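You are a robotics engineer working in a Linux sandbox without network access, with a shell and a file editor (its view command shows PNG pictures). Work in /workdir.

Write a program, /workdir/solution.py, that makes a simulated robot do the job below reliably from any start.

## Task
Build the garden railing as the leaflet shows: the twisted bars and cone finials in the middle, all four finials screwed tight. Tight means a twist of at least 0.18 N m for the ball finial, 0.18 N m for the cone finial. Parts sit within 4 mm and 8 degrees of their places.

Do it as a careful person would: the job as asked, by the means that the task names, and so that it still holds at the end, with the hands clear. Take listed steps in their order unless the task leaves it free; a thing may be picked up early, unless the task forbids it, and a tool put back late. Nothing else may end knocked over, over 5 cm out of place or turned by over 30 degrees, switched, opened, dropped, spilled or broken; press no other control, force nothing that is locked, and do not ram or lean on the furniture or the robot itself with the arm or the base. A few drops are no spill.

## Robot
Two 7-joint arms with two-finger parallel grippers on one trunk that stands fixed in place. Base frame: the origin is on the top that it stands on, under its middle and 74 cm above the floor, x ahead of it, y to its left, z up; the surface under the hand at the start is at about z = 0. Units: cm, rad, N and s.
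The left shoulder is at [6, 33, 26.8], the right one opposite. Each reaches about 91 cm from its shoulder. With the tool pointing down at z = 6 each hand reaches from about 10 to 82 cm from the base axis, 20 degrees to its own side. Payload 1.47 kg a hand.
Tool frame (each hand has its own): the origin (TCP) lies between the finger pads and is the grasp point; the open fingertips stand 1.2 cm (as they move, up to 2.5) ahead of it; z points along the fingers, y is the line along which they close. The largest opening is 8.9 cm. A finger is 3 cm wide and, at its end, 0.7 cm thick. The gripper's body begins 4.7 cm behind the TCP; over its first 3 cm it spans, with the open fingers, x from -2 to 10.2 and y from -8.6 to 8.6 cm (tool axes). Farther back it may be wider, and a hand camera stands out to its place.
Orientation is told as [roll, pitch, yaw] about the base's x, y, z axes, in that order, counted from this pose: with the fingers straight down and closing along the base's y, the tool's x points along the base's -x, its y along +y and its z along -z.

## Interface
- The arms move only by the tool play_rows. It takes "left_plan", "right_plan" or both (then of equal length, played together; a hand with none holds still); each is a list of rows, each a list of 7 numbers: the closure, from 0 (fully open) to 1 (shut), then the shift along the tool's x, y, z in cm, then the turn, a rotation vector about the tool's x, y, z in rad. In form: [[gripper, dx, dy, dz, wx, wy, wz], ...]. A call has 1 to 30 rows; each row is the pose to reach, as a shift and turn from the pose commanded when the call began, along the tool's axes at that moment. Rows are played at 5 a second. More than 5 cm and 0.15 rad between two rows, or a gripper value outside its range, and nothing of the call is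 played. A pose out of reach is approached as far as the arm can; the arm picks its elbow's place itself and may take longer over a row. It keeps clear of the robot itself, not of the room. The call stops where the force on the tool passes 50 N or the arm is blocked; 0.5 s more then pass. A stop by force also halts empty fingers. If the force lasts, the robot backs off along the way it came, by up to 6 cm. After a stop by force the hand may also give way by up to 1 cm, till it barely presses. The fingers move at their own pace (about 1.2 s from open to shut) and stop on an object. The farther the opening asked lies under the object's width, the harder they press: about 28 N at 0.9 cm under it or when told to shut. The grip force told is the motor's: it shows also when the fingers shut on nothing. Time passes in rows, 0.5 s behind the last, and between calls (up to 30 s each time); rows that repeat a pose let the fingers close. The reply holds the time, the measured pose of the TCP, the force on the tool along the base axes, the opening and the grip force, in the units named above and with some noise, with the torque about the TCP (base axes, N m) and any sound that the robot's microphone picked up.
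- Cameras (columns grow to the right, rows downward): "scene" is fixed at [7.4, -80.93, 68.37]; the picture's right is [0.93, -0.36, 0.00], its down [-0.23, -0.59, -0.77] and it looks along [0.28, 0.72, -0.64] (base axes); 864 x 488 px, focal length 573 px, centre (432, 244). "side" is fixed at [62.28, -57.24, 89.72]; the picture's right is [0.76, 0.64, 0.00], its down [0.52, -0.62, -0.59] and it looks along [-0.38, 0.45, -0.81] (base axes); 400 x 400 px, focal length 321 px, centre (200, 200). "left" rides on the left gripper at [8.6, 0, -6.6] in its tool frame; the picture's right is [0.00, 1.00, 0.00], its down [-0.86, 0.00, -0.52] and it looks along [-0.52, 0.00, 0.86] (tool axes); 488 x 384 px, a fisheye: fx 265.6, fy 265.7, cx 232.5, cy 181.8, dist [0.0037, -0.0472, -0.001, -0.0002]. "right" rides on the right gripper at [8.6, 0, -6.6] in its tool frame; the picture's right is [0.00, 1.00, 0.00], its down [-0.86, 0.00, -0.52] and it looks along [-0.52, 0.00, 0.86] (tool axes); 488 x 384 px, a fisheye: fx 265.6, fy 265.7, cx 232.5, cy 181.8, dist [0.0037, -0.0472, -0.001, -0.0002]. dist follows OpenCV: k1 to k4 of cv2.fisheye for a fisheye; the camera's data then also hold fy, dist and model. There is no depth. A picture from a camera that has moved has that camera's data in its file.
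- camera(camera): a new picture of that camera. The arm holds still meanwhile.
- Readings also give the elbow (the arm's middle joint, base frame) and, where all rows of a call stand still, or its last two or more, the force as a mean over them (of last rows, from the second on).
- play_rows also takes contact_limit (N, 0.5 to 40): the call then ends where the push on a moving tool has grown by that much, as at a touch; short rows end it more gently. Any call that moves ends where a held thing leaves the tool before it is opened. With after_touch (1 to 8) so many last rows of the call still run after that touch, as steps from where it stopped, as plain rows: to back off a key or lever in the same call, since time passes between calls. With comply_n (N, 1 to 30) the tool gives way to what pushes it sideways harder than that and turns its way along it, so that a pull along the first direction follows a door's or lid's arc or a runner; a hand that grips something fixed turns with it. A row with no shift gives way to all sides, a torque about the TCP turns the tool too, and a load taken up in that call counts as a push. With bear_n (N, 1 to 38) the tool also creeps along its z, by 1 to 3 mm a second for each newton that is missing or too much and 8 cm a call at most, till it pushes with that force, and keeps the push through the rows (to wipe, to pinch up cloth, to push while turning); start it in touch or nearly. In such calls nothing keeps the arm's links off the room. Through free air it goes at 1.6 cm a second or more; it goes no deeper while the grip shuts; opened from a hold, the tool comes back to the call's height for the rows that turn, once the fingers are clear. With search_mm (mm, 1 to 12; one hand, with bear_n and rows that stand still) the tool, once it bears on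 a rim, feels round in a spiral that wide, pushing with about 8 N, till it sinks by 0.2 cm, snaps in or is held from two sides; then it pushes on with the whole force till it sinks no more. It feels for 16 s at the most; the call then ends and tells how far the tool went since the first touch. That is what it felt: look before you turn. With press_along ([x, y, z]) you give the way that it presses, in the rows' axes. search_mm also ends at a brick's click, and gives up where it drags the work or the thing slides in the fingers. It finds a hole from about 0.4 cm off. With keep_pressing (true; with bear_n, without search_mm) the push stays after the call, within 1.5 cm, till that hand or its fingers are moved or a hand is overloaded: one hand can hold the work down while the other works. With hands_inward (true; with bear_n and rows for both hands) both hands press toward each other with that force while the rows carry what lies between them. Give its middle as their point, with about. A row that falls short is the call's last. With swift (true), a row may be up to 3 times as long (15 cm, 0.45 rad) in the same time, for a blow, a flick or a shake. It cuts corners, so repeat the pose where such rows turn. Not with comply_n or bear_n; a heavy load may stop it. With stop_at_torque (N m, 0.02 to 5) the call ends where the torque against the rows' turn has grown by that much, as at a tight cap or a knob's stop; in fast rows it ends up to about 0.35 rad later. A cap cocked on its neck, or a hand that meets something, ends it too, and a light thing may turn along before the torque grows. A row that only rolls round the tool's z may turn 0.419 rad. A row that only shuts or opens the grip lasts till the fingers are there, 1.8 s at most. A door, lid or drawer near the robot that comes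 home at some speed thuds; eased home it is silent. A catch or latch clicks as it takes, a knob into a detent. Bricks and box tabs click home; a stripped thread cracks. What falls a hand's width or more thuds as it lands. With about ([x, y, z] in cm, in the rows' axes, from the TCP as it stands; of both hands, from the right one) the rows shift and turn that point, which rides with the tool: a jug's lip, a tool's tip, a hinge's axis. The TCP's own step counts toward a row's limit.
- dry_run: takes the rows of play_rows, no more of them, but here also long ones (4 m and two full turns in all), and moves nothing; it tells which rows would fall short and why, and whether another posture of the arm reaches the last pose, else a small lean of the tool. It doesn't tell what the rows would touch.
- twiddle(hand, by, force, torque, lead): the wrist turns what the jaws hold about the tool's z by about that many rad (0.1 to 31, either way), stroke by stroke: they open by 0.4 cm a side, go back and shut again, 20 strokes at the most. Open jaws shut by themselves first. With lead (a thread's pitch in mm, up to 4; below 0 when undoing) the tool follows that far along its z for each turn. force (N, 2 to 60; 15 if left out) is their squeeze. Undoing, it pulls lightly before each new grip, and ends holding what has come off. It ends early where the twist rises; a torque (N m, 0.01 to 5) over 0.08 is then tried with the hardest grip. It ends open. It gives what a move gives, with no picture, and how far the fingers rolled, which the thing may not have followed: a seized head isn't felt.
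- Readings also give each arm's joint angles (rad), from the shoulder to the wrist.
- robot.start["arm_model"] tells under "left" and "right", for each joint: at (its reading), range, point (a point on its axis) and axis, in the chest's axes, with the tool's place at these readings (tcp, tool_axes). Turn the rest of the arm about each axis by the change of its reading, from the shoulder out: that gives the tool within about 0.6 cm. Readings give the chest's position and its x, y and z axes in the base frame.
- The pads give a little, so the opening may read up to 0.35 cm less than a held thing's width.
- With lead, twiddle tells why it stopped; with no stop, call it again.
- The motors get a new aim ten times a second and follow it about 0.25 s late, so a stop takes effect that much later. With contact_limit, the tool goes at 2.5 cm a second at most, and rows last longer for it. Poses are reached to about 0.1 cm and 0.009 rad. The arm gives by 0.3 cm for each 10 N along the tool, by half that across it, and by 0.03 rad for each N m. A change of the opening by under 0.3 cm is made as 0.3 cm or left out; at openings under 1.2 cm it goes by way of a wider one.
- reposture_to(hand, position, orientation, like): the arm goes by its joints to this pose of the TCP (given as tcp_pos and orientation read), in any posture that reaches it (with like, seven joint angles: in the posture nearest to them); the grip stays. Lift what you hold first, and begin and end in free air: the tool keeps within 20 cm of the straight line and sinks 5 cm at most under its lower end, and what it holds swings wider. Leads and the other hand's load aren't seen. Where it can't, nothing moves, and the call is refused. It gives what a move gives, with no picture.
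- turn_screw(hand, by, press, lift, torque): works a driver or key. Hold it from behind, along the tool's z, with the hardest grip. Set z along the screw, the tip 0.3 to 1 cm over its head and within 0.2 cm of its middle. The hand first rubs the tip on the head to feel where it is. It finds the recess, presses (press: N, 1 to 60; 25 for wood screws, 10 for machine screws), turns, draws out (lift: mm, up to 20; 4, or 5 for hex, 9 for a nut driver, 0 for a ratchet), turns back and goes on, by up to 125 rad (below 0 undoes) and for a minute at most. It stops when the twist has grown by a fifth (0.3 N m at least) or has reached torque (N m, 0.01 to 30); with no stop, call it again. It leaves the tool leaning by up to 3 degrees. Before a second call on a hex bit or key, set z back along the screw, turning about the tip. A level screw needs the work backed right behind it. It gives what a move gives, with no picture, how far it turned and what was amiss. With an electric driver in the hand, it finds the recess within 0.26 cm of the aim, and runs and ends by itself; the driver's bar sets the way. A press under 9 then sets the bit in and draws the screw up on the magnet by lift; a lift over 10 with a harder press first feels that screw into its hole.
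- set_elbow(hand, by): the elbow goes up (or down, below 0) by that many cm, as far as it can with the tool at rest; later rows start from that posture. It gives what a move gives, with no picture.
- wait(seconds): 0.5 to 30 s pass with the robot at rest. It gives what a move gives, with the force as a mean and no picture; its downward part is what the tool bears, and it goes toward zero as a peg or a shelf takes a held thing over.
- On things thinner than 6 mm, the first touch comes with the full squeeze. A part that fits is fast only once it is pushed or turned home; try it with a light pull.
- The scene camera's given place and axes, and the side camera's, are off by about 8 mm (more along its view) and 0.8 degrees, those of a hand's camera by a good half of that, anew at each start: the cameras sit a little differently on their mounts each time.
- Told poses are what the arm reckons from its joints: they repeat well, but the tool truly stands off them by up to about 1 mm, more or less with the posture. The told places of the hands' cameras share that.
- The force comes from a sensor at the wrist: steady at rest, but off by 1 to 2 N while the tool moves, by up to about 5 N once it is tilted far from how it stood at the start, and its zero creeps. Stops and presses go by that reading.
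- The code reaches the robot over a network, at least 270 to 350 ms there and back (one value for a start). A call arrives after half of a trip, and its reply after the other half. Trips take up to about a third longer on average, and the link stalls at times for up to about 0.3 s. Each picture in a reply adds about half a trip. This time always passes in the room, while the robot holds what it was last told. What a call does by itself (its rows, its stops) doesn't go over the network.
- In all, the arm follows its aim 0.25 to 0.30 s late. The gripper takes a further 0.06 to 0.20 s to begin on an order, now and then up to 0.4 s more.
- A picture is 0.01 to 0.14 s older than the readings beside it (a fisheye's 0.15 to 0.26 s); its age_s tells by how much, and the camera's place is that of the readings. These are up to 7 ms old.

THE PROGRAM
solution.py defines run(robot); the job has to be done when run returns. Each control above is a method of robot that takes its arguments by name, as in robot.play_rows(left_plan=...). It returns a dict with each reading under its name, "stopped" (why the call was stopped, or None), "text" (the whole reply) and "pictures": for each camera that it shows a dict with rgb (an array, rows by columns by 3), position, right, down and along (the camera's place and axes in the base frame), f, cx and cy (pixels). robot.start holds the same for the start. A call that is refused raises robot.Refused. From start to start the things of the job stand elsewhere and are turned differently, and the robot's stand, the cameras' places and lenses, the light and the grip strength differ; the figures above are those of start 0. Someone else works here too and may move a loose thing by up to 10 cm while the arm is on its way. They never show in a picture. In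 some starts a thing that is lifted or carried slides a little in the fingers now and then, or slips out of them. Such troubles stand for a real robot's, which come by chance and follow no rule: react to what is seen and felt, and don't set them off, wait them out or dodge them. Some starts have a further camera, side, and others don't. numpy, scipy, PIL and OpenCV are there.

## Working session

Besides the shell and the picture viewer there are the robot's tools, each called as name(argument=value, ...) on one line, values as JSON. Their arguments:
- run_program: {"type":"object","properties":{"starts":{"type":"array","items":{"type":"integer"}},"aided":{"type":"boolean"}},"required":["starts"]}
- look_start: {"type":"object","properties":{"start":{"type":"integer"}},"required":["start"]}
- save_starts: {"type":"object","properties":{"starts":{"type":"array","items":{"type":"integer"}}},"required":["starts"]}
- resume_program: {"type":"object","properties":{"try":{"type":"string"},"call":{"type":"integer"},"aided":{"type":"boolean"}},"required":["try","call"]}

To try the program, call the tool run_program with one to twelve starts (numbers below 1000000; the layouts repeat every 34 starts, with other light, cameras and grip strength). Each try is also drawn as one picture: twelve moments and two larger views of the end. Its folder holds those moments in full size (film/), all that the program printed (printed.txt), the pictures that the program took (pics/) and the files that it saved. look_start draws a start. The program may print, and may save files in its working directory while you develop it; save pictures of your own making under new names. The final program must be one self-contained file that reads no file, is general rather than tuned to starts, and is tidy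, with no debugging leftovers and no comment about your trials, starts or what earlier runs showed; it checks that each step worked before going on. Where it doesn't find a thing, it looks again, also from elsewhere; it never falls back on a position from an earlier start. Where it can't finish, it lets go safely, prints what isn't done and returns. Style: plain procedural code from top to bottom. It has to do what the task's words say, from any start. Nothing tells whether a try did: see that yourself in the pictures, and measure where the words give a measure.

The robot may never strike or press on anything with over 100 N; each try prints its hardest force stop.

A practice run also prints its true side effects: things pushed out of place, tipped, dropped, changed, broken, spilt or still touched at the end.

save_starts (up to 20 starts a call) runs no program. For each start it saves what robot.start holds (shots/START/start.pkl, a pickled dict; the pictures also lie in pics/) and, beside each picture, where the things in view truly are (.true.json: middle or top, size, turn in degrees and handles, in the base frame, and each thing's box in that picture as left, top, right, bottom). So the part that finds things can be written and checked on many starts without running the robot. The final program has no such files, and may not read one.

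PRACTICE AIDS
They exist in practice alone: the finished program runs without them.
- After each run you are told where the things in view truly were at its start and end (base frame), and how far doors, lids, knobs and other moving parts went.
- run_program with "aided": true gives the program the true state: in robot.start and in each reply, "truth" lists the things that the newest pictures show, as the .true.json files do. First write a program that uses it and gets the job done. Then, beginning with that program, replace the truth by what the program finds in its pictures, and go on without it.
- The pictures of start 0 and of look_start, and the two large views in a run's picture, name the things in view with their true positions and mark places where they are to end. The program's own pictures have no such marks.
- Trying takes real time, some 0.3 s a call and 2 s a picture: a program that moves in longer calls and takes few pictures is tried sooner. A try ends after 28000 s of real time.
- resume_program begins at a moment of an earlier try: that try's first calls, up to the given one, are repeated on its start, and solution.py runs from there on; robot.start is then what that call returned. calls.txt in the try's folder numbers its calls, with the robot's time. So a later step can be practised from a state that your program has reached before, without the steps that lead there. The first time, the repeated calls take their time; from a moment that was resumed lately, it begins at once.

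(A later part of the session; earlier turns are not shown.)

```bash
cd /workdir; cp -r dev dev_019; wc -l dev/*.py; cat dev/build.sh; cat dev/p1_shapes.py
```

```text
    26 dev/base0.py
    45 dev/base1.py
    43 dev/e1.py
    30 dev/e10.py
    49 dev/e2.py
    41 dev/e3.py
    19 dev/e4.py
    49 dev/e5.py
    40 dev/e6.py
    40 dev/e7.py
    50 dev/e8.py
    44 dev/e9.py
    36 dev/exp_common.py
    41 dev/hooks.py
   227 dev/p1_shapes.py
   401 dev/p2_motion.py
   204 dev/p3_vision.py
   703 dev/p4_find.py
   793 dev/p5_steps.py
   106 dev/vis0.py
  2987 total
#!/bin/bash
cd /workdir/dev; cat p1_shapes.py p2_motion.py p3_vision.py hooks.py p4_find.py p5_steps.py "$@" > ../solution.py
"""Builds the garden railing of the leaflet with two arms and their hand cameras.

Order of work: twisted bars, plain bars, straight rail, knuckles, scrolled rail, cone finials, ball finials.
Every part is located by fitting its outline to pictures, measured again in the fingers, and checked in its place.
Lengths are in cm, angles in rad. A pose is a 4 x 4 matrix in the base frame.
"""
from itertools import permutations, product

import cv2
import numpy as np
from scipy.ndimage import map_coordinates
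from scipy.spatial.transform import Rotation

HANDS = ("left", "right")
S = {}  # what the program knows: robot, readings, commanded poses, camera mounts and the things on the table


class Stuck(Exception):
    """A step cannot be done."""


class Astray(Exception):
    """A thing is not where it was thought to be, or a move did not go as planned."""


# ---------------------------------------------------------------- poses

UP = np.array([0.0, 0.0, 1.0])
DOWNWARD = np.diag([-1.0, 1.0, -1.0])


def turn(vector):
    return cv2.Rodrigues(np.asarray(vector, float))[0]


def turn_vector(matrix):
    return Rotation.from_matrix(matrix).as_rotvec()


def pose(place=(0, 0, 0), axes=None):
    result = np.eye(4)
    result[:3, 3] = place
    if axes is not None:
        result[:3, :3] = axes
    return result


def flat_pose(x, y, z, yaw):
    return pose((x, y, z), turn((0, 0, yaw)))


def tool_pose(place, yaw, pitch=0.0, roll=0.0):
    return pose(place, turn((0, 0, yaw)) @ turn((0, pitch, 0)) @ turn((roll, 0, 0)) @ DOWNWARD)


def inverse(frame):
    return np.linalg.inv(frame)


def apply(frame, points):
    return np.asarray(points, float) @ frame[:3, :3].T + frame[:3, 3]


def shifted(frame, by):
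    return pose(frame[:3, 3] + by, frame[:3, :3])


def raised(frame, by):
    return shifted(frame, UP * by)


def nudged(frame, six):
    """The frame, shifted along and turned about its own axes."""
    return frame @ pose(six[:3], turn(six[3:6]))


def between(first, second, share):
    step = turn_vector(first[:3, :3].T @ second[:3, :3])
    return pose(first[:3, 3] * (1 - share) + second[:3, 3] * share, first[:3, :3] @ turn(step * share))


def apart(first, second):
    """Distance and angle between two poses."""
    return norm(first[:3, 3] - second[:3, 3]), norm(turn_vector(first[:3, :3].T @ second[:3, :3]))


def norm(vector):
    return float(np.linalg.norm(vector))


def wrap(angle, period=2 * np.pi):
    return (angle + period / 2) % period - period / 2


def spins(count):
    return np.arange(count) * 2 * np.pi / count


def heading(vector):
    return float(np.arctan2(vector[1], vector[0]))


def lean(frame):
    return float(np.arccos(np.clip(frame[2, 2], -1, 1)))


# ---------------------------------------------------------------- shapes of the parts

SOCKET_X = (-12.0, -4.0, 4.0, 12.0)
SOCKET_TOP, SOCKET_FLOOR = 4.6, 1.2
BAR_BODY, BAR_LENGTH, PIN_RADIUS = 13.5, 19.0, 0.4
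RAIL_THICK, KNUCKLE_HIGH = 0.8, 3.0
BLOCK_X, BLOCK_TOP, BLOCK_FLOOR = (-7.5, -2.5, 2.5, 7.5), 4.0, 0.8
LEAFLET_SIDE = [(-9.5, 0.1), (9.1, 26.5), (9.3, 26.3)]
SCROLL = [(13.9, 0), (14.7, 0.2), (15.3, 0.75), (15.6, 1.6), (15.45, 2.4), (14.95, 2.95), (14.3, 3.17), (13.7, 2.95),
          (13.3, 2.45), (13.2, 2)]
# Edge colours weigh the rise of R, G and B from a part to the wood round it, any change, and a change to a warmer hue.
IRON, COPPER, BRASS = (1, 0.3, -0.3, 0, 0), (-0.7, 1.2, 0.8, 0, 0), (0, -0.25, 1.6, 0, 0)
GLOSS, STEEL, MIRROR, HOLE = (0.2, 0.06, -0.06, 0, 0.48), (0, 0, 0, 1, 0), (0, 0, 0, 0, 0), (0.6, 0.7, 0.7, 0, 0)
BARS, RAILS, FINIALS = ("twisted", "plain"), ("straight", "scrolled"), ("cone", "ball")
PROFILES = {  # (radius, height) from the foot up
    "knuckle": [(0.91, 0), (1.12, 0.5), (1.28, 1), (1.35, 1.5), (1.28, 2), (1.12, 2.5), (0.91, 3)],
    "ball": [(1.15, 0), (1.15, 0.3), (0.72, 0.92), (0.7, 1.2), (0.88, 1.5), (1.13, 1.8), (1.31, 2.2), (1.35, 2.55),
             (1.28, 3), (1.11, 3.3), (0.86, 3.6), (0.52, 3.8), (0.1, 3.9)],
    "cone": [(1.15, 0), (1.15, 0.3), (0.72, 0.9), (0.71, 1.2), (0.92, 1.5), (1.18, 1.8), (1.29, 2.1), (1.27, 2.4),
             (1.08, 3), (0.9, 3.5), (0.13, 5.5)],
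}


def rectangle(half_x, half_y, x=0.0, y=0.0):
    return [(x - half_x, y - half_y), (x + half_x, y - half_y), (x + half_x, y + half_y), (x - half_x, y + half_y)]


def circle(radius, count=24, x=0.0, y=0.0):
    return [(x + radius * np.cos(a), y + radius * np.sin(a)) for a in np.arange(count) * 2 * np.pi / count]


def level(polygon, z):
    return np.array([[x, y, z] for x, y in polygon], float)


def prism(polygon, low, high):
    return np.vstack([level(polygon, low), level(polygon, high)])


def lathed(profile):
    return [np.vstack([level(circle(a[0]), a[1]), level(circle(b[0]), b[1])]) for a, b in zip(profile, profile[1:])]


def shape(solids, holes=(), colours=None, rim_colour=HOLE):
    """Convex solids with their edge colours, and holes as (rim, lower rim or None)."""
    pieces = [*solids, *[rim for hole in holes for rim in hole if rim is not None]]
    ends = np.cumsum([0] + [len(piece) for piece in pieces])
    index = iter(np.arange(a, b) for a, b in zip(ends, ends[1:]))
    colours = list(colours or [IRON] * len(solids)) + [rim_colour] * (len(pieces) - len(solids))
    return {"points": np.vstack(pieces), "solids": [next(index) for _ in solids],
            "holes": [[None if rim is None else next(index) for rim in hole] for hole in holes],
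            "colours": np.repeat(np.float32(colours), np.diff(ends), axis=0)}


def joined(parts):
    """One shape from (shape, pose) pairs, without their holes."""
    return shape([apply(frame, model["points"][index]) for model, frame in parts for index in model["solids"]], (),
                 [model["colours"][index[0]] for model, _ in parts for index in model["solids"]])


def make_shapes():
    feet = [prism([(x - 1.48, -5), (x, -6.77), (x + 1.48, -5), (x + 1.48, 5), (x, 6.77), (x - 1.48, 5)], 0, 0.9)
            for x in (-14.04, 14.04)]
    sockets = [prism(rectangle(1.3, 1.3, x), 2.6, SOCKET_TOP) for x in SOCKET_X]
    rail_holes = [(level(circle(0.48, 16, x), RAIL_THICK), level(circle(0.48, 16, x), 0)) for x in SOCKET_X]
    scrolls = [prism(SCROLL, -1.2, 1.2)[:, [0, 2, 1]] * (side, 1, 1) for side in (1, -1)]
    square = rectangle(0.6, 0.6)
    rings = [level(rectangle(0.53, 0.53), 4.2 + k / 2) @ turn((0, 0, k * np.pi / 8)).T for k in range(17)]
    twist = [prism(square, 0, 4.2), prism(square, 12.2, BAR_BODY), *[np.vstack(pair) for pair in zip(rings, rings[1:])]]
    pin = [prism(circle(PIN_RADIUS, 16), BAR_BODY, BAR_LENGTH - 1), prism(circle(PIN_RADIUS, 20), BAR_LENGTH - 1, BAR_LENGTH)]
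    shapes = {
        "foot": shape([prism(rectangle(16, 1.6), 0.9, 2.6), *feet, *sockets],
                      [(level(rectangle(0.68, 0.68, x), SOCKET_TOP), None) for x in SOCKET_X]),
        "plain": shape([prism(square, 0, BAR_BODY), *pin], (), [IRON, MIRROR, STEEL]),
        "twisted": shape([*twist, *pin], (), [IRON] * len(twist) + [MIRROR, STEEL]),
        "straight": shape([prism(rectangle(13.8, 1.2), 0, RAIL_THICK)], rail_holes, [GLOSS]),
        "scrolled": shape([prism(rectangle(13.9, 1.2), 0, RAIL_THICK), *scrolls], rail_holes, [GLOSS] * 3),
        "bar end": shape([prism(rectangle(0.57, 0.57), *span) for span in ((0, 3), (3, BAR_BODY))], (), [IRON, MIRROR]),
        "pin": shape(pin, [(level(circle(PIN_RADIUS, 20), BAR_LENGTH), None)], [MIRROR, STEEL], STEEL),
        "block": shape([prism(rectangle(10.5, 3.75), 0, BLOCK_TOP)], (), [STEEL]),
        "leaflet": shape([np.array([(x, y, z) for x in (-21, 21) for y, z in LEAFLET_SIDE])], (), [STEEL]),
    }
    for kind, profile in PROFILES.items():
        holes = [(level(circle(0.46), KNUCKLE_HIGH), None), (level(circle(0.46), 0)[::-1], None)] * (kind == "knuckle")
        shapes[kind] = shape(lathed(profile), holes, [COPPER if kind == "knuckle" else BRASS] * (len(profile) - 1))
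    return shapes


SHAPES = make_shapes()
COUNTS = {"twisted": 2, "plain": 2, "straight": 1, "scrolled": 1, "knuckle": 4, "cone": 2, "ball": 2}
MIDDLES = {"foot": 0, "block": 0, "leaflet": 0, "twisted": 8, "plain": 8, "straight": 0.4, "scrolled": 0.4, "knuckle": 1.5, "ball": 2, "cone": 2.1}
BOXES = {  # what the hands keep clear of: (middle, half sizes, rounding, and any roll) in the thing's own frame
    "foot": [((0, 0, 1.3), (16, 1.6, 1.3), 0), *[((x, 0, 0.45), (1.5, 6.6, 0.45), 0) for x in (-14, 14)],
             *[((x, 0, 3.6), (1.3, 1.3, 1), 0) for x in SOCKET_X]],
    **{kind: [((0, 0, 6.7), (0.1, 0.1, 6.1), 0.65), ((0, 0, 16), (0, 0, 2.65), 0.45)] for kind in BARS},
    "straight": [((0, 0, 0.4), (13.8, 1.2, 0.4), 0)],
    "scrolled": [((0, 0, 0.4), (14, 1.2, 0.4), 0), *[((x, 0, 1.6), (1.2, 1.2, 1.6), 0) for x in (-14.4, 14.4)]],
    "knuckle": [((0, 0, 1.5), (0, 0, 0.4), 1.35)],
    "ball": [((0, 0, 1.7), (0, 0, 0.9), 1.35)],
    "cone": [((0, 0, 1.6), (0, 0, 0.8), 1.3), ((0, 0, 4), (0, 0, 0.9), 0.7)],
    "block": [((0, 0, 2), (10.5, 3.75, 2), 0)],
    "rest": [((0, 0, 0.6), (8.6, 8.2, 0.6), 0)],
    "leaflet": [((0, 1.4, 12.2), (21.4, 16.2, 2), 0.15, 0.958), ((0, 5, 8), (21, 4.5, 8), 0.7)],
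}


def tip_ahead(gap):
    """How far the fingertips stand ahead of the TCP at this opening."""
    return 5.5 * np.sqrt(1 - (gap / 11 - 0.16) ** 2) - 3.0


def finger_solids(gap):
    tip, inner = tip_ahead(gap), gap / 2
    finger = [prism(rectangle(1.5, 0.35, 0, inner + 0.35), tip - 1.6, tip),
              prism(rectangle(1.5, 0.7, 0, inner + 0.7), tip - 4.5, tip - 1.6),
              np.vstack([level(rectangle(1.5, 1.0, 0, inner + 1.3), tip - 4.3),
                         level(rectangle(1.5, 2.0, 0, inner + 2.2), tip - 7.3)])]
    return [piece * (1, side, 1) for piece in finger for side in (1, -1)]


PALM = np.vstack([level(rectangle(2, 4.2), -4.7), level(rectangle(2.3, 5.2), -8), level(rectangle(3.7, 4.5), -13)])
```

```bash
cd /workdir; cat dev/p2_motion.py
```

```text
# ---------------------------------------------------------------- arms: kinematics and clearance

OPEN, EMPTY = 8.88, 0.3  # the widest opening, and the one under which the fingers hold nothing
SLIP = 4.0  # how far a bar may have slid down in the fingers
PARKED = np.array([0, -0.6, 0, 1.6, 0, 1.2, 0])
STANCES = [(0, 0), (0.5, 0), (-0.5, 0), (1.1, 0), (-1.1, 0), (0, 2.7), (0, -2.7), (0, 1.9), (0, -1.9)]  # see postures
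LENS = pose((8.6, 0, -6.6), np.array([[0, 1, 0], [-0.8559, 0, -0.5172], [-0.5172, 0, 0.8559]]).T)


def load_arms(start):
    for hand in HANDS:
        model = start["arm_model"][hand]
        axes = np.array(model["axis"], float)
        axes /= np.linalg.norm(axes, axis=1)[:, None]
        left, _, right = np.linalg.svd(np.array(model["tool_axes"], float).T)
        S["arm"][hand] = {"axes": axes, "cross": np.array([np.cross(np.eye(3), axis) for axis in axes]),
                          "points": np.array(model["point"], float), "at": np.array(model["at"], float),
                          "range": np.array(model["range"], float), "tool": pose(model["tcp"], left @ right),
                          "chest": np.array(start["chest position"], float)}


def shoulder(hand):
    return S["arm"][hand]["points"][0] + S["arm"][hand]["chest"]


def chain(hand, joints):
    """For each row of joint angles: a point on every joint axis, the axes, and the tool's pose."""
    arm = S["arm"][hand]
    axes, place = np.tile(np.eye(3), (len(joints), 1, 1)), np.tile(arm["chest"], (len(joints), 1))
    points, directions = [], []
    for k in range(7):
        point, cross, angle = arm["points"][k], arm["cross"][k], (joints[:, k] - arm["at"][k])[:, None, None]
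        points.append(axes @ point + place)
        directions.append(axes @ arm["axes"][k])
        axes = axes @ (np.eye(3) + np.sin(angle) * cross + (1 - np.cos(angle)) * (cross @ cross))
        place = points[-1] - axes @ point
    tools = np.tile(np.eye(4), (len(joints), 1, 1))
    tools[:, :3, :3], tools[:, :3, 3] = axes, place
    return np.stack(points, 1), np.stack(directions, 1), tools @ arm["tool"]


def solve(hand, joints, goals, rounds, weights=np.ones(7)):
    """Damped least squares from the given angles; returns the angles and whether they reach the goals."""
    joints = joints.copy()
    for _ in range(rounds + 1):
        points, axes, tools = chain(hand, joints)
        miss = np.hstack([(goals[:, :3, 3] - tools[:, :3, 3]) / 30,
                          turn_vector(goals[:, :3, :3] @ tools[:, :3, :3].transpose(0, 2, 1))])
        jacobian = np.concatenate([np.cross(axes, tools[:, None, :3, 3] - points) / 30, axes], 2)
        weighted = jacobian * weights[:, None]
        square = jacobian.transpose(0, 2, 1) @ weighted + 2e-4 * np.eye(6)
        step = (weighted @ np.linalg.solve(square, miss[:, :, None]))[:, :, 0]
        joints += step * np.minimum(1, 0.5 / np.maximum(abs(step).max(1), 1e-9))[:, None]
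    return joints, np.linalg.norm(miss, axis=1) < 0.004


def slack(hand, joints):
    """How far each posture is from a joint's end or from a stretched elbow."""
    ends = S["arm"][hand]["range"]
    return np.minimum(np.minimum(joints - ends[:, 0], ends[:, 1] - joints).min(-1), joints[..., 3] - 0.42)


def postures(hand, goals, swivel, flip):
    """Elbow-up postures for the goals, with the upper arm's roll held at the swivel, or else the forearm's at the flip."""
    arm = S["arm"][hand]
    joints = np.tile([0, -0.2, swivel, 2.4 if flip else 1.9, flip, -0.8 if flip else 1.4, 0], (len(goals), 1))
    wrist, now = goals[:, :3, 3] - 20 * goals[:, :3, 2] - shoulder(hand), chain(hand, joints)[2][:, :3, 3] - shoulder(hand)
    joints[:, 0] = wrap(np.arctan2(wrist[:, 1], wrist[:, 0]) - np.arctan2(now[:, 1], now[:, 0])) * arm["axes"][0, 2]
    _, axes, tools = chain(hand, joints)
    twist = tools[:, :3, :3].transpose(0, 2, 1) @ goals[:, :3, :3]
    joints[:, 6] = (np.arctan2(twist[:, 1, 0] - twist[:, 0, 1], twist[:, 0, 0] + twist[:, 1, 1])
                    * (axes[:, 6] * tools[:, :3, 2]).sum(1))
    joints, good = solve(hand, joints, goals, 16, np.array([1, 1, flip != 0, 1, flip == 0, 1, 1.0]))
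    joints[:, ::2] = wrap(joints[:, ::2])
    return joints, good


def follow(hand, joints, starts, goals, steps):
    """The postures that the arm passes on straight tool moves, and whether it gets through."""
    passed, good = [], np.ones(len(joints), bool)
    spin = turn_vector(starts[:, :3, :3].transpose(0, 2, 1) @ goals[:, :3, :3])
    for share in np.arange(1, steps + 1) / steps:
        now = starts * (1 - share) + goals * share
        now[:, :3, :3] = starts[:, :3, :3] @ Rotation.from_rotvec(spin * share).as_matrix()
        before = joints
        joints, reached = solve(hand, joints, now, 3)
        good &= reached & (abs(joints - before).max(1) < 0.7) & (slack(hand, joints) > 0.06)
        passed.append(joints)
    return np.stack(passed, 1), good


def hand_spheres(gap):
    """Spheres (x, y, z, radius) that cover the gripper, in the tool frame."""
    tip, inner = tip_ahead(gap), gap / 2
    spheres = [(x, side * (inner + out), tip - back, radius) for side in (1, -1)
               for out, back, radius, xs in ((0.35, 0.35, 0.36, (-1.2, -0.4, 0.4, 1.2)), (0.35, 1.1, 0.4, (-1.15, 0, 1.15)),
                                             (0.7, 2.2, 0.8, (-0.85, 0.85)), (0.7, 3.5, 0.9, (-0.8, 0.8)),
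                                             (1.4, 5.0, 1.4, (-0.6, 0.6)), (2.8, 6.6, 1.9, (0,)))
               for x in xs]
    spheres += [(0, y, -6.7, 2.1) for y in (-3, -1, 1, 3)] + [(0, y, -10, 3.2) for y in (-3.2, 0, 3.2)]
    spheres += [(0, 0, z, 4.6) for z in (-13.5, -18, -22, -26)] + [(0, y, -15, 1.6) for y in (-5.2, 5.2)]
    spheres += [(-3.9, y, z, 1.7) for y in (-0.9, 0.9) for z in (-8.7, -11)]
    spheres += [(8.8, 0, -7.1, 2.3), (6.6, 0, -9.4, 1.4), (4.6, 0, -10.9, 1.4)]
    return np.array(spheres, float)


def load_spheres(kind, held):
    """Spheres that cover a part held at this pose in the tool frame."""
    if kind in PROFILES:
        own = np.array([(0, 0, z, r) for r, z in PROFILES[kind] if r - 0.3 < z < PROFILES[kind][-1][1] - r + 0.3])
    elif kind in BARS:
        own = np.array([(0, 0, z, 0.7) for z in np.linspace(0.7 - SLIP, 18.3, 16)])
    else:
        own = [(x, y, 0.4, 0.45) for x in np.linspace(-13.4, 13.4, 21) for y in (-0.8, 0.8)]
        own = np.array(own + [(x, 0, 1.7, 1.7) for x in (-14, 14) if kind == "scrolled"])
    return np.column_stack([apply(held, own[:, :3]), own[:, 3]])


def link_spheres(points, axes):
    """Spheres along forearm and wrist (the first seven) and upper arm, for the output of chain."""
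    base, elbow, wrist = points[:, 1], points[:, 3], points[:, 5]
    centres = [wrist, wrist + 5 * axes[:, 5], wrist - 5 * axes[:, 5]]
    centres += [wrist + (elbow - wrist) * share for share in (0.2, 0.4, 0.6, 0.8)]
    centres += [elbow + 4 * axes[:, 3], elbow - 4 * axes[:, 3], elbow * 0.7 + base * 0.3, elbow * 0.4 + base * 0.6]
    return np.stack(centres, 1), np.array([5.5, 5, 5, 6.5, 6.5, 7, 7.5, 7, 7, 7.5, 7.5])


def other(hand):
    return HANDS[1 - HANDS.index(hand)]


def column(hand):
    """The arm's base, with the distance that the robot keeps from it."""
    base = shoulder(hand)
    return [(pose(base * (1, 1, 0.2)), (0, 0, 5.3), 7.7), (pose(base * (1, 1, 0.7)), (0, 0, 9), 7.0),
            (pose(base * (1, 1, 0) + (-7, 0, 3.5)), (2, 1, 1), 1.5)]


def boxes_of(thing):
    """Rounded boxes (frame, half sizes, rounding) that cover a thing."""
    return [(thing["pose"] @ pose(middle, turn((sum(roll), 0, 0))), half, rounding)
            for middle, half, rounding, *roll in BOXES[thing["kind"]]]


def fixtures(skip=()):
    """Rounded boxes for the things on the table, the walls and the robot's post."""
    boxes = [(pose((0, 0, 4)), (0, 0, 4), 5.5), (pose((-3, 0, 10)), (6, 2, 0.5), 2), (pose((-6, 0, 45)), (4, 0, 35), 3)]
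    return boxes + [box for thing in besides(*skip) for box in boxes_of(thing)] + S["room"]


def obstacles(hand, skip=(), alone=False):
    """The fixtures and the other arm, as it stands or, for a hand that works alone, as it is parked."""
    points, axes, tools = chain(other(hand), (PARKED if alone else joints_now(other(hand)))[None])
    centres, radii = link_spheres(points, axes)
    margin = 6.7 if alone or S["parked"][other(hand)] else 1
    arm = [(pose(centre), (0, 0, 0), radius + margin) for centre, radius in zip([*centres[0], shoulder(other(hand))], [*radii, 7])]
    arm += [(frame, half, rounding + 1.5) for frame, half, rounding in column(other(hand))]
    return fixtures(skip) + arm + [(tools[0] @ pose((2.5, 0, -12)), (5, 5, 12), 4.5)]


def box_distance(boxes, centres):
    """Distance of each point from the nearest box."""
    nearest = np.full(centres.shape[:-1], np.inf, np.float32)
    centres = centres.astype(np.float32)
    for frame, half, rounding in boxes:
        out = abs((centres - np.float32(frame[:3, 3])) @ np.float32(frame[:3, :3])) - np.float32(half)
        inside = np.minimum(np.maximum(np.maximum(out[..., 0], out[..., 1]), out[..., 2]), 0)
        np.maximum(out, 0, out=out)
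        np.minimum(nearest, np.sqrt(np.einsum("...k,...k", out, out)) + inside - rounding, out=nearest)
    return nearest


def clearance(hand, joints, spheres, boxes, floor=0.0):
    """For each posture, the least room of the arm with these tool spheres; floor lowers the table for the fingers."""
    points, axes, tools = chain(hand, joints)
    links, link_radii = link_spheres(points, axes)
    centres = np.concatenate([spheres[:, :3] @ tools[:, :3, :3].transpose(0, 2, 1) + tools[:, None, :3, 3], links], 1)
    radii = np.concatenate([spheres[:, 3] + np.clip(-spheres[:, 2] - 3, 0, 10) * 0.06, link_radii + 0.8])
    lowered = floor * np.concatenate([spheres[:, 2] > -2.2, np.zeros(len(link_radii))])
    room = np.minimum(box_distance(boxes, centres), centres[..., 2] + lowered) - radii
    own = box_distance(column(hand), centres[:, :-6]) - radii[:-6]
    upper = (np.linalg.norm(centres[:, :len(spheres) + 3, None] - links[:, None, -4:], axis=3).min(2)
             - radii[:len(spheres) + 3] - 5)
    return np.minimum(room.min(1), np.minimum(own.min(1), upper.min(1)))


def failures(hand, option):
    """How often this hand has failed at the last pose of the option."""
    gaps = [apart(tool, option["path"][-1]) for failed_hand, tool in S["failed"] if failed_hand == hand]
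    return sum(distance < 2 and angle < 0.3 for distance, angle in gaps)


def blame(option):
    S["failed"].append((option["hand"], option["path"][-1]))


def choose(hand, options, gap, skip=(), alone=False, floor=1.5, stances=STANCES):
    """Ranks options {"path": tool poses, "cost": number} by whether the arm can follow them, and by their room."""
    spheres, boxes, ranked = hand_spheres(gap), obstacles(hand, skip, alone), {}
    options = [dict(option, cost=option["cost"] + 4 * failures(hand, option)) for option in options]
    for swivel, flip in stances:
        todo = [k for k in range(len(options)) if k not in ranked or ranked[k]["room"] < 1.0]
        if not todo:
            break
        paths = np.array([options[k]["path"] for k in todo])
        joints, good = postures(hand, paths[:, 0], swivel, flip)
        good &= slack(hand, joints) > 0.1
        todo, paths, passed = np.array(todo)[good], paths[good], joints[good][:, None]
        if not len(todo):
            continue
        good = np.ones(len(todo), bool)
        for leg in range(paths.shape[1] - 1):
            distance, angle = np.max([apart(path[leg], path[leg + 1]) for path in paths], 0)
            steps = int(np.clip(max(distance / 2.5, angle / 0.25), 1, 8))
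            more, through = follow(hand, passed[:, -1], paths[:, leg], paths[:, leg + 1], steps)
            passed, good = np.concatenate([passed, more], 1), good & through
        for k, row in zip(todo[good], passed[good]):
            room, ease = clearance(hand, row, spheres, boxes, floor).min(), slack(hand, row).min()
            score = 2 * min(room, 1.0) + 0.3 * min(room, 3.0) + 2 * min(ease, 0.4) - 20 * (room <= 0)
            score -= 0.3 * abs(swivel) + 2 * abs(flip) + options[k]["cost"]
            if k not in ranked or score > ranked[k]["score"]:
                ranked[k] = dict(options[k], hand=hand, joints=row[0], room=room, score=score, flip=flip)
    return sorted(ranked.values(), key=lambda option: -option["score"])


# ---------------------------------------------------------------- arms: moves

def keep(reply):
    S["reply"] = reply
    return reply


def reading(hand, name):
    return np.array(S["reply"][f"{hand}_{name}"], float)


def joints_now(hand):
    return reading(hand, "joint angles")


def gap_now(hand):
    return float(reading(hand, "finger_gap"))


def tool_now(hand):
    roll, pitch, yaw = reading(hand, "orientation")
    return tool_pose(reading(hand, "tcp_pos"), yaw, pitch, roll)


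def pause(seconds=0.5):
    return keep(S["robot"].wait(seconds=seconds))


def play(hand, poses, gap=None, **how):
    """Plays one row per pose. Returns why the call was stopped, or None."""
    if gap is not None:
        S["closure"][hand] = float(np.clip(1 - gap / OPEN, 0, 1))
    reply = keep(S["robot"].play_rows(**{f"{hand}_plan": rows_for(hand, poses)}, **how))
    distance, angle = apart(tool_now(hand), poses[-1])
    short = "bear_n" not in how and (distance > 0.6 or angle > 0.05)
    S["aim"][hand] = tool_now(hand) if reply["stopped"] or short or "bear_n" in how else poses[-1]
    debug_move(hand, reply, short)
    return reply["stopped"] or ("fell short" if short else None)


def slide(hand, goal, gap=None, step=2.5, **how):
    """A straight tool move. Returns why it was stopped, or None."""
    start = S["aim"][hand]
    distance, angle = apart(start, goal)
    count = int(np.ceil(max(distance / step, angle / 0.12, 1e-6)))
    poses = [between(start, goal, (k + 1) / count) for k in range(count)]
    for first in range(0, count, 24):
        stopped = play(hand, poses[first:first + 24], gap, **how)
        if stopped:
            return stopped
    return None


def set_gap(hand, gap):
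    play(hand, [S["aim"][hand]], gap)
    return gap_now(hand)


def hoists(hand, posture, tool, heights, spheres, boxes):
    """For each height a (tool pose, posture) that a straight and clear move up from this one leads to, or None."""
    inward = (shoulder(hand) - tool[:3, 3]) * (1, 1, 0)
    far, tops = norm(inward), []
    for height in heights:
        rise = max(height - tool[2, 3], 0)
        pull = np.clip(far - np.sqrt(max(60 ** 2 - max(height - 2, 0) ** 2, 400)) - 6, 0, rise) if far > 30 else -min(30 - far, rise)
        tops += [shifted(raised(tool, rise), inward / far * pull * share) for share in ((0, 0.5, 1) if far > 26 else (1, 0.5, 0))]
    tops = np.array(tops)
    passed, good = follow(hand, np.tile(posture, (len(tops), 1)), np.tile(tool, (len(tops), 1, 1)), tops, 8)
    good |= np.linalg.norm(tops[:, :3, 3] - tool[:3, 3], axis=1) < 0.01
    room = clearance(hand, np.vstack([posture, *passed]), spheres, boxes)
    good &= room[1:].reshape(len(tops), -1).min(1) > min(room[0] - 0.2, 1.0)
    return [next(((tops[n], passed[n, -1]) for n in range(k, k + 3) if good[n]), None) for k in range(0, len(tops), 3)]


def swing_room(hand, postures, spheres, boxes):
    """The least room on joint moves through the postures; less of it is asked for close to a cramped first or last one."""
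    passed = np.vstack([np.linspace(a, b, int(4 + 9 * abs(b - a).max())) for a, b in zip(postures, postures[1:])])
    room = clearance(hand, passed, spheres, boxes)
    excused = [0.8 - room[end] - 4 * abs(passed - passed[end]).max(1) for end in (0, -1)]
    return (room + np.maximum(np.maximum(*excused), 0)).min()


def route(hand, joints, goal, load, detour):
    """A clear way to a posture: up, across by the joints, down. Returns the top of the way up and the postures across, or None."""
    gap = max(gap_now(hand), OPEN * (1 - S["closure"][hand]))
    spheres = hand_spheres(gap) if load is None else np.vstack([hand_spheres(gap), load])
    boxes, start = obstacles(hand), S["aim"][hand]
    heights = [h for h in range(8, 60, 4) if h > min(start[2, 3], goal[2, 3]) - 4]
    ends = zip(hoists(hand, joints_now(hand), start, heights, spheres, boxes), hoists(hand, joints, goal, heights, spheres, boxes))
    ways = [(up[0], [up[1], down[1]]) for up, down in ends if up and down]
    detours = []
    for top, (first, last) in [ways[k] for k in S["dice"].integers(len(ways), size=60)] if ways else ():
        via = (first + last) / 2 + S["dice"].normal(size=7) * (0.4, 0.4, 0.2, 0.4, 0.2, 0.4, 1.2)
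        detours += [(top, [first, via, last])] * bool(slack(hand, via) > 0.1)
    best, least, ample = None, 0.3, 2.5 if load is None else 1.6
    for way in detours if detour else ways + detours:
        if least > (ample if detour or len(way[1]) == 2 else 1.0):
            break
        room = swing_room(hand, way[1], spheres, boxes)
        if room > least + 0.3:
            best, least = way, room
    return best


def swing(hand, joints, retries=2):
    """Moves by the joints, in pieces so short that the robot takes the direct way. Returns whether it got there."""
    start = joints_now(hand)
    points, _, tools = chain(hand, np.linspace(start, joints, 9))
    places = tools[:, :3, 3]
    bulge = places - np.linspace(places[0], places[-1], 9)
    if np.linalg.norm(bulge, axis=1).max() > 14 or bulge[:, 2].min() < -3.5:
        return swing(hand, (start + joints) / 2, retries) and swing(hand, joints, retries)
    angles = Rotation.from_matrix(tools[-1, :3, :3] @ DOWNWARD).as_euler("xyz")
    try:
        reply = keep(S["robot"].reposture_to(hand=hand, position=places[-1].tolist(), orientation=angles.tolist(), like=joints.tolist()))
    except S["robot"].Refused:
        debug("refused", start.round(1), joints.round(1))
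        return retries > 0 and swing(hand, (start + joints) / 2, retries - 1) and swing(hand, joints, retries - 1)
    S["aim"][hand] = tool_now(hand) if reply["stopped"] else tools[-1]
    debug_move(hand, reply, False)
    return not reply["stopped"] and np.linalg.norm(chain(hand, joints_now(hand)[None])[0][0] - points[-1], axis=1).max() < 7


def travel(hand, option, load=None):
    """Takes the hand to the first pose of a ranked option. Returns whether it got there."""
    goal = option["path"][0]
    for attempt in range(3):
        way = route(hand, option["joints"], goal, load, attempt > 0)
        if way is None or load is not None and gap_now(hand) < EMPTY:
            debug("no route")
            return False
        top, postures = way
        if len(postures) > 2: debug("detour", attempt)
        S["parked"][hand] = False
        if apart(top, S["aim"][hand])[0] > 0.3 and slide(hand, top, step=4):
            continue
        if all(swing(hand, posture) for posture in postures[1:]):
            return apart(S["aim"][hand], goal)[0] < 0.15 or not slide(hand, goal, step=4)
    return False


def rows_for(hand, poses):
    steps = [inverse(S["aim"][hand]) @ goal for goal in poses]
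    return [[S["closure"][hand], *map(float, step[:3, 3]), *map(float, turn_vector(step[:3, :3]))] for step in steps]


def in_reach(hand, poses):
    return not len(poses) or "every row is in reach" in S["robot"].dry_run(**{f"{hand}_plan": rows_for(hand, poses)})["text"]


def go(ranked, load=None, least=0.0, tries=6):
    """Travels to the best option that has room and a clear way, and returns it; None if there is none."""
    for option in [option for option in ranked if option["room"] > least][:tries]:
        arrived = travel(option["hand"], option, load)
        if load is not None and gap_now(option["hand"]) < EMPTY:
            raise Astray("the part has left the fingers")
        if arrived and in_reach(option["hand"], option["path"][1:]):
            return option
        blame(option)
        debug("option failed", option["path"][0][:3, 3], option["room"])
    return None


def park(hand):
    """Folds the arm high over its own base."""
    joints = np.r_[PARKED[:6], np.clip(joints_now(hand)[6], -2.6, 2.6)]
    if not S["parked"][hand]:
        S["parked"][hand] = travel(hand, {"path": chain(hand, joints[None])[2], "joints": joints})
        debug("parked", hand, S["parked"][hand])


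def employ(hand):
    park(other(hand))
    S["busy"] = hand
```

```bash
cd /workdir; cat dev/p3_vision.py dev/hooks.py
```

```text
# ---------------------------------------------------------------- pictures and outline fits

def make_view(picture, hand=None):
    left, _, right = np.linalg.svd(np.array([picture["right"], picture["down"], picture["along"]], float).T)
    view = {key: np.asarray(picture[key]).tolist() for key in ("f", "fy", "cx", "cy", "dist") if key in picture}
    view.update(hand=hand, told=pose(picture["position"], left @ right))
    view["eye"] = view["told"]
    view["image"] = cv2.GaussianBlur(np.float32(picture["rgb"]), (0, 0), 0.6)
    view["free"] = np.ones(view["image"].shape[:2], np.uint8)
    if hand:
        view.update(tool=tool_now(hand), gap=gap_now(hand), joints={each: joints_now(each) for each in HANDS})
        remount(view)
    return view


def remount(view):
    """Applies the hand's camera correction and masks the gripper and the dark corners of the lens."""
    view["eye"] = nudged(view["told"], S["mount"][view["hand"]])
    rows, columns = np.indices(view["free"].shape)
    lit = np.hypot(columns - view["cx"], rows - view["cy"]) < 0.96 * view["f"]
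    gripper = [(shape([*finger_solids(view["gap"]), PALM]), view["tool"])]
    view["free"] = np.uint8(lit & ~covered(view, gripper, 5 if S["mount"][view["hand"]].any() else 31))


def look(hand):
    return make_view(S["robot"].camera(camera=hand)["pictures"][hand], hand)


def project(view, points):
    local = (points - view["eye"][:3, 3]) @ view["eye"][:3, :3]
    if "dist" in view:
        radius = np.maximum(np.hypot(local[..., 0], local[..., 1]), 1e-9)
        angle = np.arctan2(radius, local[..., 2])
        square, k = np.minimum(angle, 1.2) ** 2, view["dist"]
        scale = angle * (1 + square * (k[0] + square * (k[1] + square * (k[2] + square * k[3])))) / radius
    else:
        scale = 1 / np.maximum(local[..., 2], 1e-3)
    return np.stack([view["f"] * local[..., 0] * scale + view["cx"],
                     view.get("fy", view["f"]) * local[..., 1] * scale + view["cy"]], -1)


def rays(view, pixels):
    plane = (np.asarray(pixels, float) - (view["cx"], view["cy"])) / (view["f"], view.get("fy", view["f"]))
    radius = np.maximum(np.linalg.norm(plane, axis=-1), 1e-9)
    angle = np.arctan(radius)
    if "dist" in view:
        k = view["dist"]
        for _ in range(8):
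            square = np.minimum(angle, 1.2) ** 2
            angle = radius / (1 + square * (k[0] + square * (k[1] + square * (k[2] + square * k[3]))))
    local = np.concatenate([plane * (np.sin(angle) / radius)[..., None], np.cos(angle)[..., None]], -1)
    return local @ view["eye"][:3, :3].T


def sample(image, pixels):
    pixels = np.float32(np.clip(pixels, -1e4, 1e4))
    return cv2.remap(image, pixels[..., 0], pixels[..., 1], cv2.INTER_LINEAR, borderMode=cv2.BORDER_CONSTANT)


def hull(view, points, index):
    """The corners of a convex solid that make its outline, in order."""
    out = points[index] - view["eye"][:3, 3]
    ahead = out.mean(0) / norm(out.mean(0))
    if (out @ ahead).min() < 0.2 or ahead @ view["eye"][:3, 2] < 0.05:
        return None
    right = np.cross(view["eye"][:3, 1], ahead)
    flat = np.stack([out @ right, out @ np.cross(ahead, right)], 1) / (out @ ahead)[:, None]
    return index[cv2.convexHull(np.float32(flat * 1000), returnPoints=False).ravel()]


def silhouette(view, points, model, zoom=1, hulls=None):
    mask = np.zeros(np.array(view["free"].shape) * zoom, np.uint8)
    shares = np.linspace(0, 1, 7)[None, :-1, None]
    for corners in hulls or [hull(view, points, index) for index in model["solids"]]:
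        if corners is not None:
            line = points[corners][:, None] * (1 - shares) + points[np.roll(corners, -1)][:, None] * shares
            polygon = np.clip((project(view, line.reshape(-1, 3)) + 0.5) * zoom - 0.5, -1e4, 1e4)
            cv2.fillPoly(mask, [np.int32(np.round(polygon * 16))], 1, cv2.LINE_8, 4)
    return mask


def covered(view, parts, margin=5):
    """The picture's pixels on or next to the given (shape, pose) pairs."""
    mask = np.zeros_like(view["free"])
    for model, frame in parts:
        mask |= silhouette(view, apply(frame, model["points"]), model)
    return cv2.dilate(mask, np.ones((margin, margin), np.uint8)) > 0


def without(view, parts):
    return dict(view, free=np.uint8((view["free"] > 0) & ~covered(view, parts)))


def stations(view, points, loop, step):
    """Evenly spaced places round a loop of corners: (corner, next corner, share, pixel, outward normal)."""
    after = np.roll(loop, -1)
    lengths = np.clip(np.linalg.norm(project(view, points[loop]) - project(view, points[after]), axis=1), 1e-6, 600)
    ends = np.r_[0, np.cumsum(lengths)]
    marks = np.arange(step / 2, ends[-1], step)
    k = np.searchsorted(ends, marks) - 1
    first, second, share = loop[k], after[k], ((marks - ends[k]) / lengths[k])[:, None]
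    places = points[first] + (points[second] - points[first]) * share
    pixels = project(view, places)
    tangent = project(view, places + (points[second] - points[first]) * 1e-3) - pixels
    return first, second, share, pixels, tangent[:, ::-1] * (1, -1) / np.maximum(np.hypot(*tangent.T), 1e-12)[:, None]


def within(polygon, pixels, margin):
    return np.array([cv2.pointPolygonTest(polygon, tuple(map(float, pixel)), True) > margin for pixel in pixels], bool)


def outline(view, points, model, step=2.5):
    """Stations on the visible outline and hole rims, each with the colour that rises outward across its edge."""
    hulls = [hull(view, points, index) for index in model["solids"]]
    pieces = [stations(view, points, corners, step) for corners in hulls if corners is not None]
    if not sum(len(piece[0]) for piece in pieces):
        return None
    marks = [np.concatenate(column) for column in zip(*pieces)]
    outside = marks[3][:, None] + marks[4][:, None] * np.array([[1.2], [3.0]])
    seen = sample(silhouette(view, points, model, 2, hulls), outside * 2 + 0.5).max(1) == 0
    pieces = [(*marks, model["colours"][marks[0]] * seen[:, None])]
    for rim, lower in model["holes"]:
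        mouth = np.float32(project(view, points[rim]))
        if cv2.contourArea(mouth, True) > -8:
            continue
        marks, sign = stations(view, points, rim[::-1], step * 0.6), 1
        if lower is not None:
            sign = np.where(within(np.float32(project(view, points[lower])), marks[3], 0), -1, 1)[:, None]
            below = stations(view, points, lower[::-1], step * 0.6)
            pieces.append((*below, -model["colours"][below[0]] * within(mouth, below[3], 1)[:, None]))
        pieces.append((*marks, model["colours"][marks[0]] * sign))
    marks = [np.concatenate(column) for column in zip(*pieces)]
    seen = marks[5].any(1) & (sample(view["free"], marks[3][:, None] + marks[4][:, None] * np.array([[-2.0], [3.0]])).min(1) > 0)
    return [column[seen] for column in marks] if seen.any() else None


def edge_offsets(view, pixels, normal, colours, reach):
    """How far along each normal the picture's edge lies, and how clear it is (0 to 1)."""
    offsets = np.arange(-reach - 2, reach + 2.01, 0.5)
    profile = sample(view["image"], pixels[:, None] + normal[:, None] * offsets[:, None])
    warmth = (profile[..., 0] - profile[..., 2]) / (profile[..., 0] + profile[..., 2] + 12)
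    warmer = np.clip((warmth[:, 6:] - warmth[:, :-6]) / 0.08, 0, 1)
    rise, offsets = profile[:, 4:-2] - profile[:, 2:-4], offsets[3:-3]
    slope = np.einsum("nkc,nc->nk", rise, colours[:, :3]) + np.linalg.norm(rise, axis=2) * (colours[:, 3:4] + colours[:, 4:] * warmer)
    peaks = (slope[:, 1:-1] >= slope[:, 2:]) & (slope[:, 1:-1] >= slope[:, :-2])
    score = slope[:, 1:-1] * np.exp(-0.5 * (offsets[1:-1] / reach) ** 2) * peaks
    k, rows = score.argmax(1) + 1, np.arange(len(score))
    before, peak, after = slope[rows, k - 1], slope[rows, k], slope[rows, k + 1]
    fine = np.clip(0.5 * (before - after) / np.minimum(before - 2 * peak + after, -1e-6), -1, 1)
    return offsets[k] + 0.5 * fine, np.clip(peak / 10, 0, 1) * (score.max(1) > 2.5)


def fit(arrange, model, spread, reaches=(8, 5, 3, 2, 2)):
    """Finds the numbers x for which arrange(x), a list of (view, pose of the model), matches the pictures' edges.

    spread says how far each number may be from zero. Returns x and the share of the outline that lies on edges.
    """
    spread = np.array(spread, float)
    x, quality = np.zeros(len(spread)), 0.0
    for reach in reaches:
        found = []
        for k, (view, frame) in enumerate(arrange(x)):
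            marks = outline(view, apply(frame, model["points"]), model)
            if marks:
                first, second, share, pixels, normal, colours = marks
                offset, weight = edge_offsets(view, pixels, normal, colours, reach)
                own = model["points"][first] * (1 - share) + model["points"][second] * share
                found.append((k, own, normal, (pixels * normal).sum(1) + offset, weight))
        if sum(len(entry[1]) for entry in found) < 8:
            return x, 0.0

        def misses(numbers):
            scene = arrange(numbers)
            return np.concatenate([(project(scene[k][0], apply(scene[k][1], own)) * normal).sum(1) - edge
                                   for k, own, normal, edge, _ in found])

        clear, miss = np.concatenate([entry[4] for entry in found]), misses(x)
        jacobian = np.stack([(misses(x + unit * 1e-4) - miss) / 1e-4 for unit in np.eye(len(x))], 1)
        step = np.zeros(len(x))
        for width in (reach, reach / 2, reach / 3, reach / 4, reach / 4):
            weight = clear / (1 + ((miss + jacobian @ step) / width) ** 2) ** 2
            step = -np.linalg.solve(jacobian.T @ (jacobian * weight[:, None]) + np.diag(spread ** -2),
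                                    jacobian.T @ (weight * miss) + x / spread ** 2)
        x += step
        quality = float(np.mean((abs(miss + jacobian @ step) < 0.9) & (clear > 0)))
    return x, quality


def fit_pose(views, model, guess, spread, reaches=(8, 5, 3, 2, 2), about=None):
    """Fits a thing that stands still; spread is along and round the axes of the pose about (its own, if left out)."""
    about = guess if about is None else about
    own = inverse(about) @ guess
    x, quality = fit(lambda x: [(view, nudged(about, x) @ own) for view in views], model, np.maximum(spread, 1e-5), reaches)
    return nudged(about, x) @ own, quality


def facing(point, distance, yaw, pitch=0.0, roll=0.0, right=0.0, down=-0.1):
    """The tool pose from which the camera sees the point at this distance and at this place in its picture."""
    tool = tool_pose((0, 0, 0), yaw, pitch, roll)
    eye = tool @ LENS
    direction = eye[:3, :3] @ (np.tan(right), np.tan(down), 1)
    return shifted(tool, point - direction / norm(direction) * distance - eye[:3, 3])


# DEV-BEGIN
import pickle, time
DEV = {"log": [], "pics": [], "t0": time.time(), "label": ""}
np.set_printoptions(precision=3, suppress=True, linewidth=200)
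def debug(*a):
    with open("log.txt", "a") as f: print(f"[{S['reply']['clock']:.0f} p{len(DEV['pics'])}]", *a, file=f)
class Spy:
    def __init__(s, r): s.r = r; s.Refused = r.Refused; s.start = r.start
    def __getattr__(s, n):
        def f(**k):
            try: rep = getattr(s.r, n)(**k)
            except s.Refused as e:
                DEV["log"].append({"call": n, "args": k, "refused": str(e)}); raise
            DEV["log"].append({a: b for a, b in rep.items() if a != "pictures"} | {"call": n, "args": k})
            if "truth" in rep: DEV["truth"] = rep["truth"]
            if n == "camera" and len(DEV["pics"]) % 20 == 19: dev_save(False)
            return rep
        return f
_look = look
def look(hand):
    v = _look(hand)
    DEV["pics"].append({k: x for k, x in v.items() if k not in ("image", "free", "rgb", "tints")} | {"joints": {h: joints_now(h) for h in HANDS}, "mount": S["mount"][hand].copy(), "label": DEV["label"], "call": len(DEV["log"]), "truth": DEV.get("truth")})
    return v
def debug_move(hand, r, short):
    if short or (r["stopped"] and "force on the tool changed" not in r["stopped"]) or "sound" in r["text"] or "heard" in r["text"]: say("MOVE", hand)
def say(tag,h):
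    r=S['reply']; debug(tag,r[h+'_tcp_pos'],r[h+'_orientation'],'F',r[h+'_contact_force'],'gap',r[h+'_finger_gap'],*[l[:150] for l in r['text'].split('\n') if not l.startswith(('clock','left_','right_','chest')) and 'force on the tool changed' not in l and 'allow a turn' not in l])
def tr(name, near):
    T=[t for t in DEV.get('truth') or [] if name in t['name']]
    if T:
        t=min(T,key=lambda t:norm(np.array(t['centre'])-near)); debug('   TRUE',t['name'],t['centre'],t['foot_top_z'],t['yaw'],t['tilt'])
def dev_count():
    DEV["n"] = DEV.get("n", 0) + 1
    if DEV["n"] > 14: raise Stuck("dev limit")
def label(t): DEV["label"] = t
def dev_save(end=True):
    pickle.dump({"log": DEV["log"], "pics": DEV["pics"], "start": {k: v for k, v in S["robot"].start.items() if k != "pictures"}, "S": {k: v for k, v in S.items() if k not in ("robot", "views")}}, open("data.pkl", "wb"))
    if end: print("real time", round(time.time() - DEV["t0"]), "cpu", round(time.process_time()), "MB", __import__("resource").getrusage(0).ru_maxrss // 1024)
# DEV-END
```

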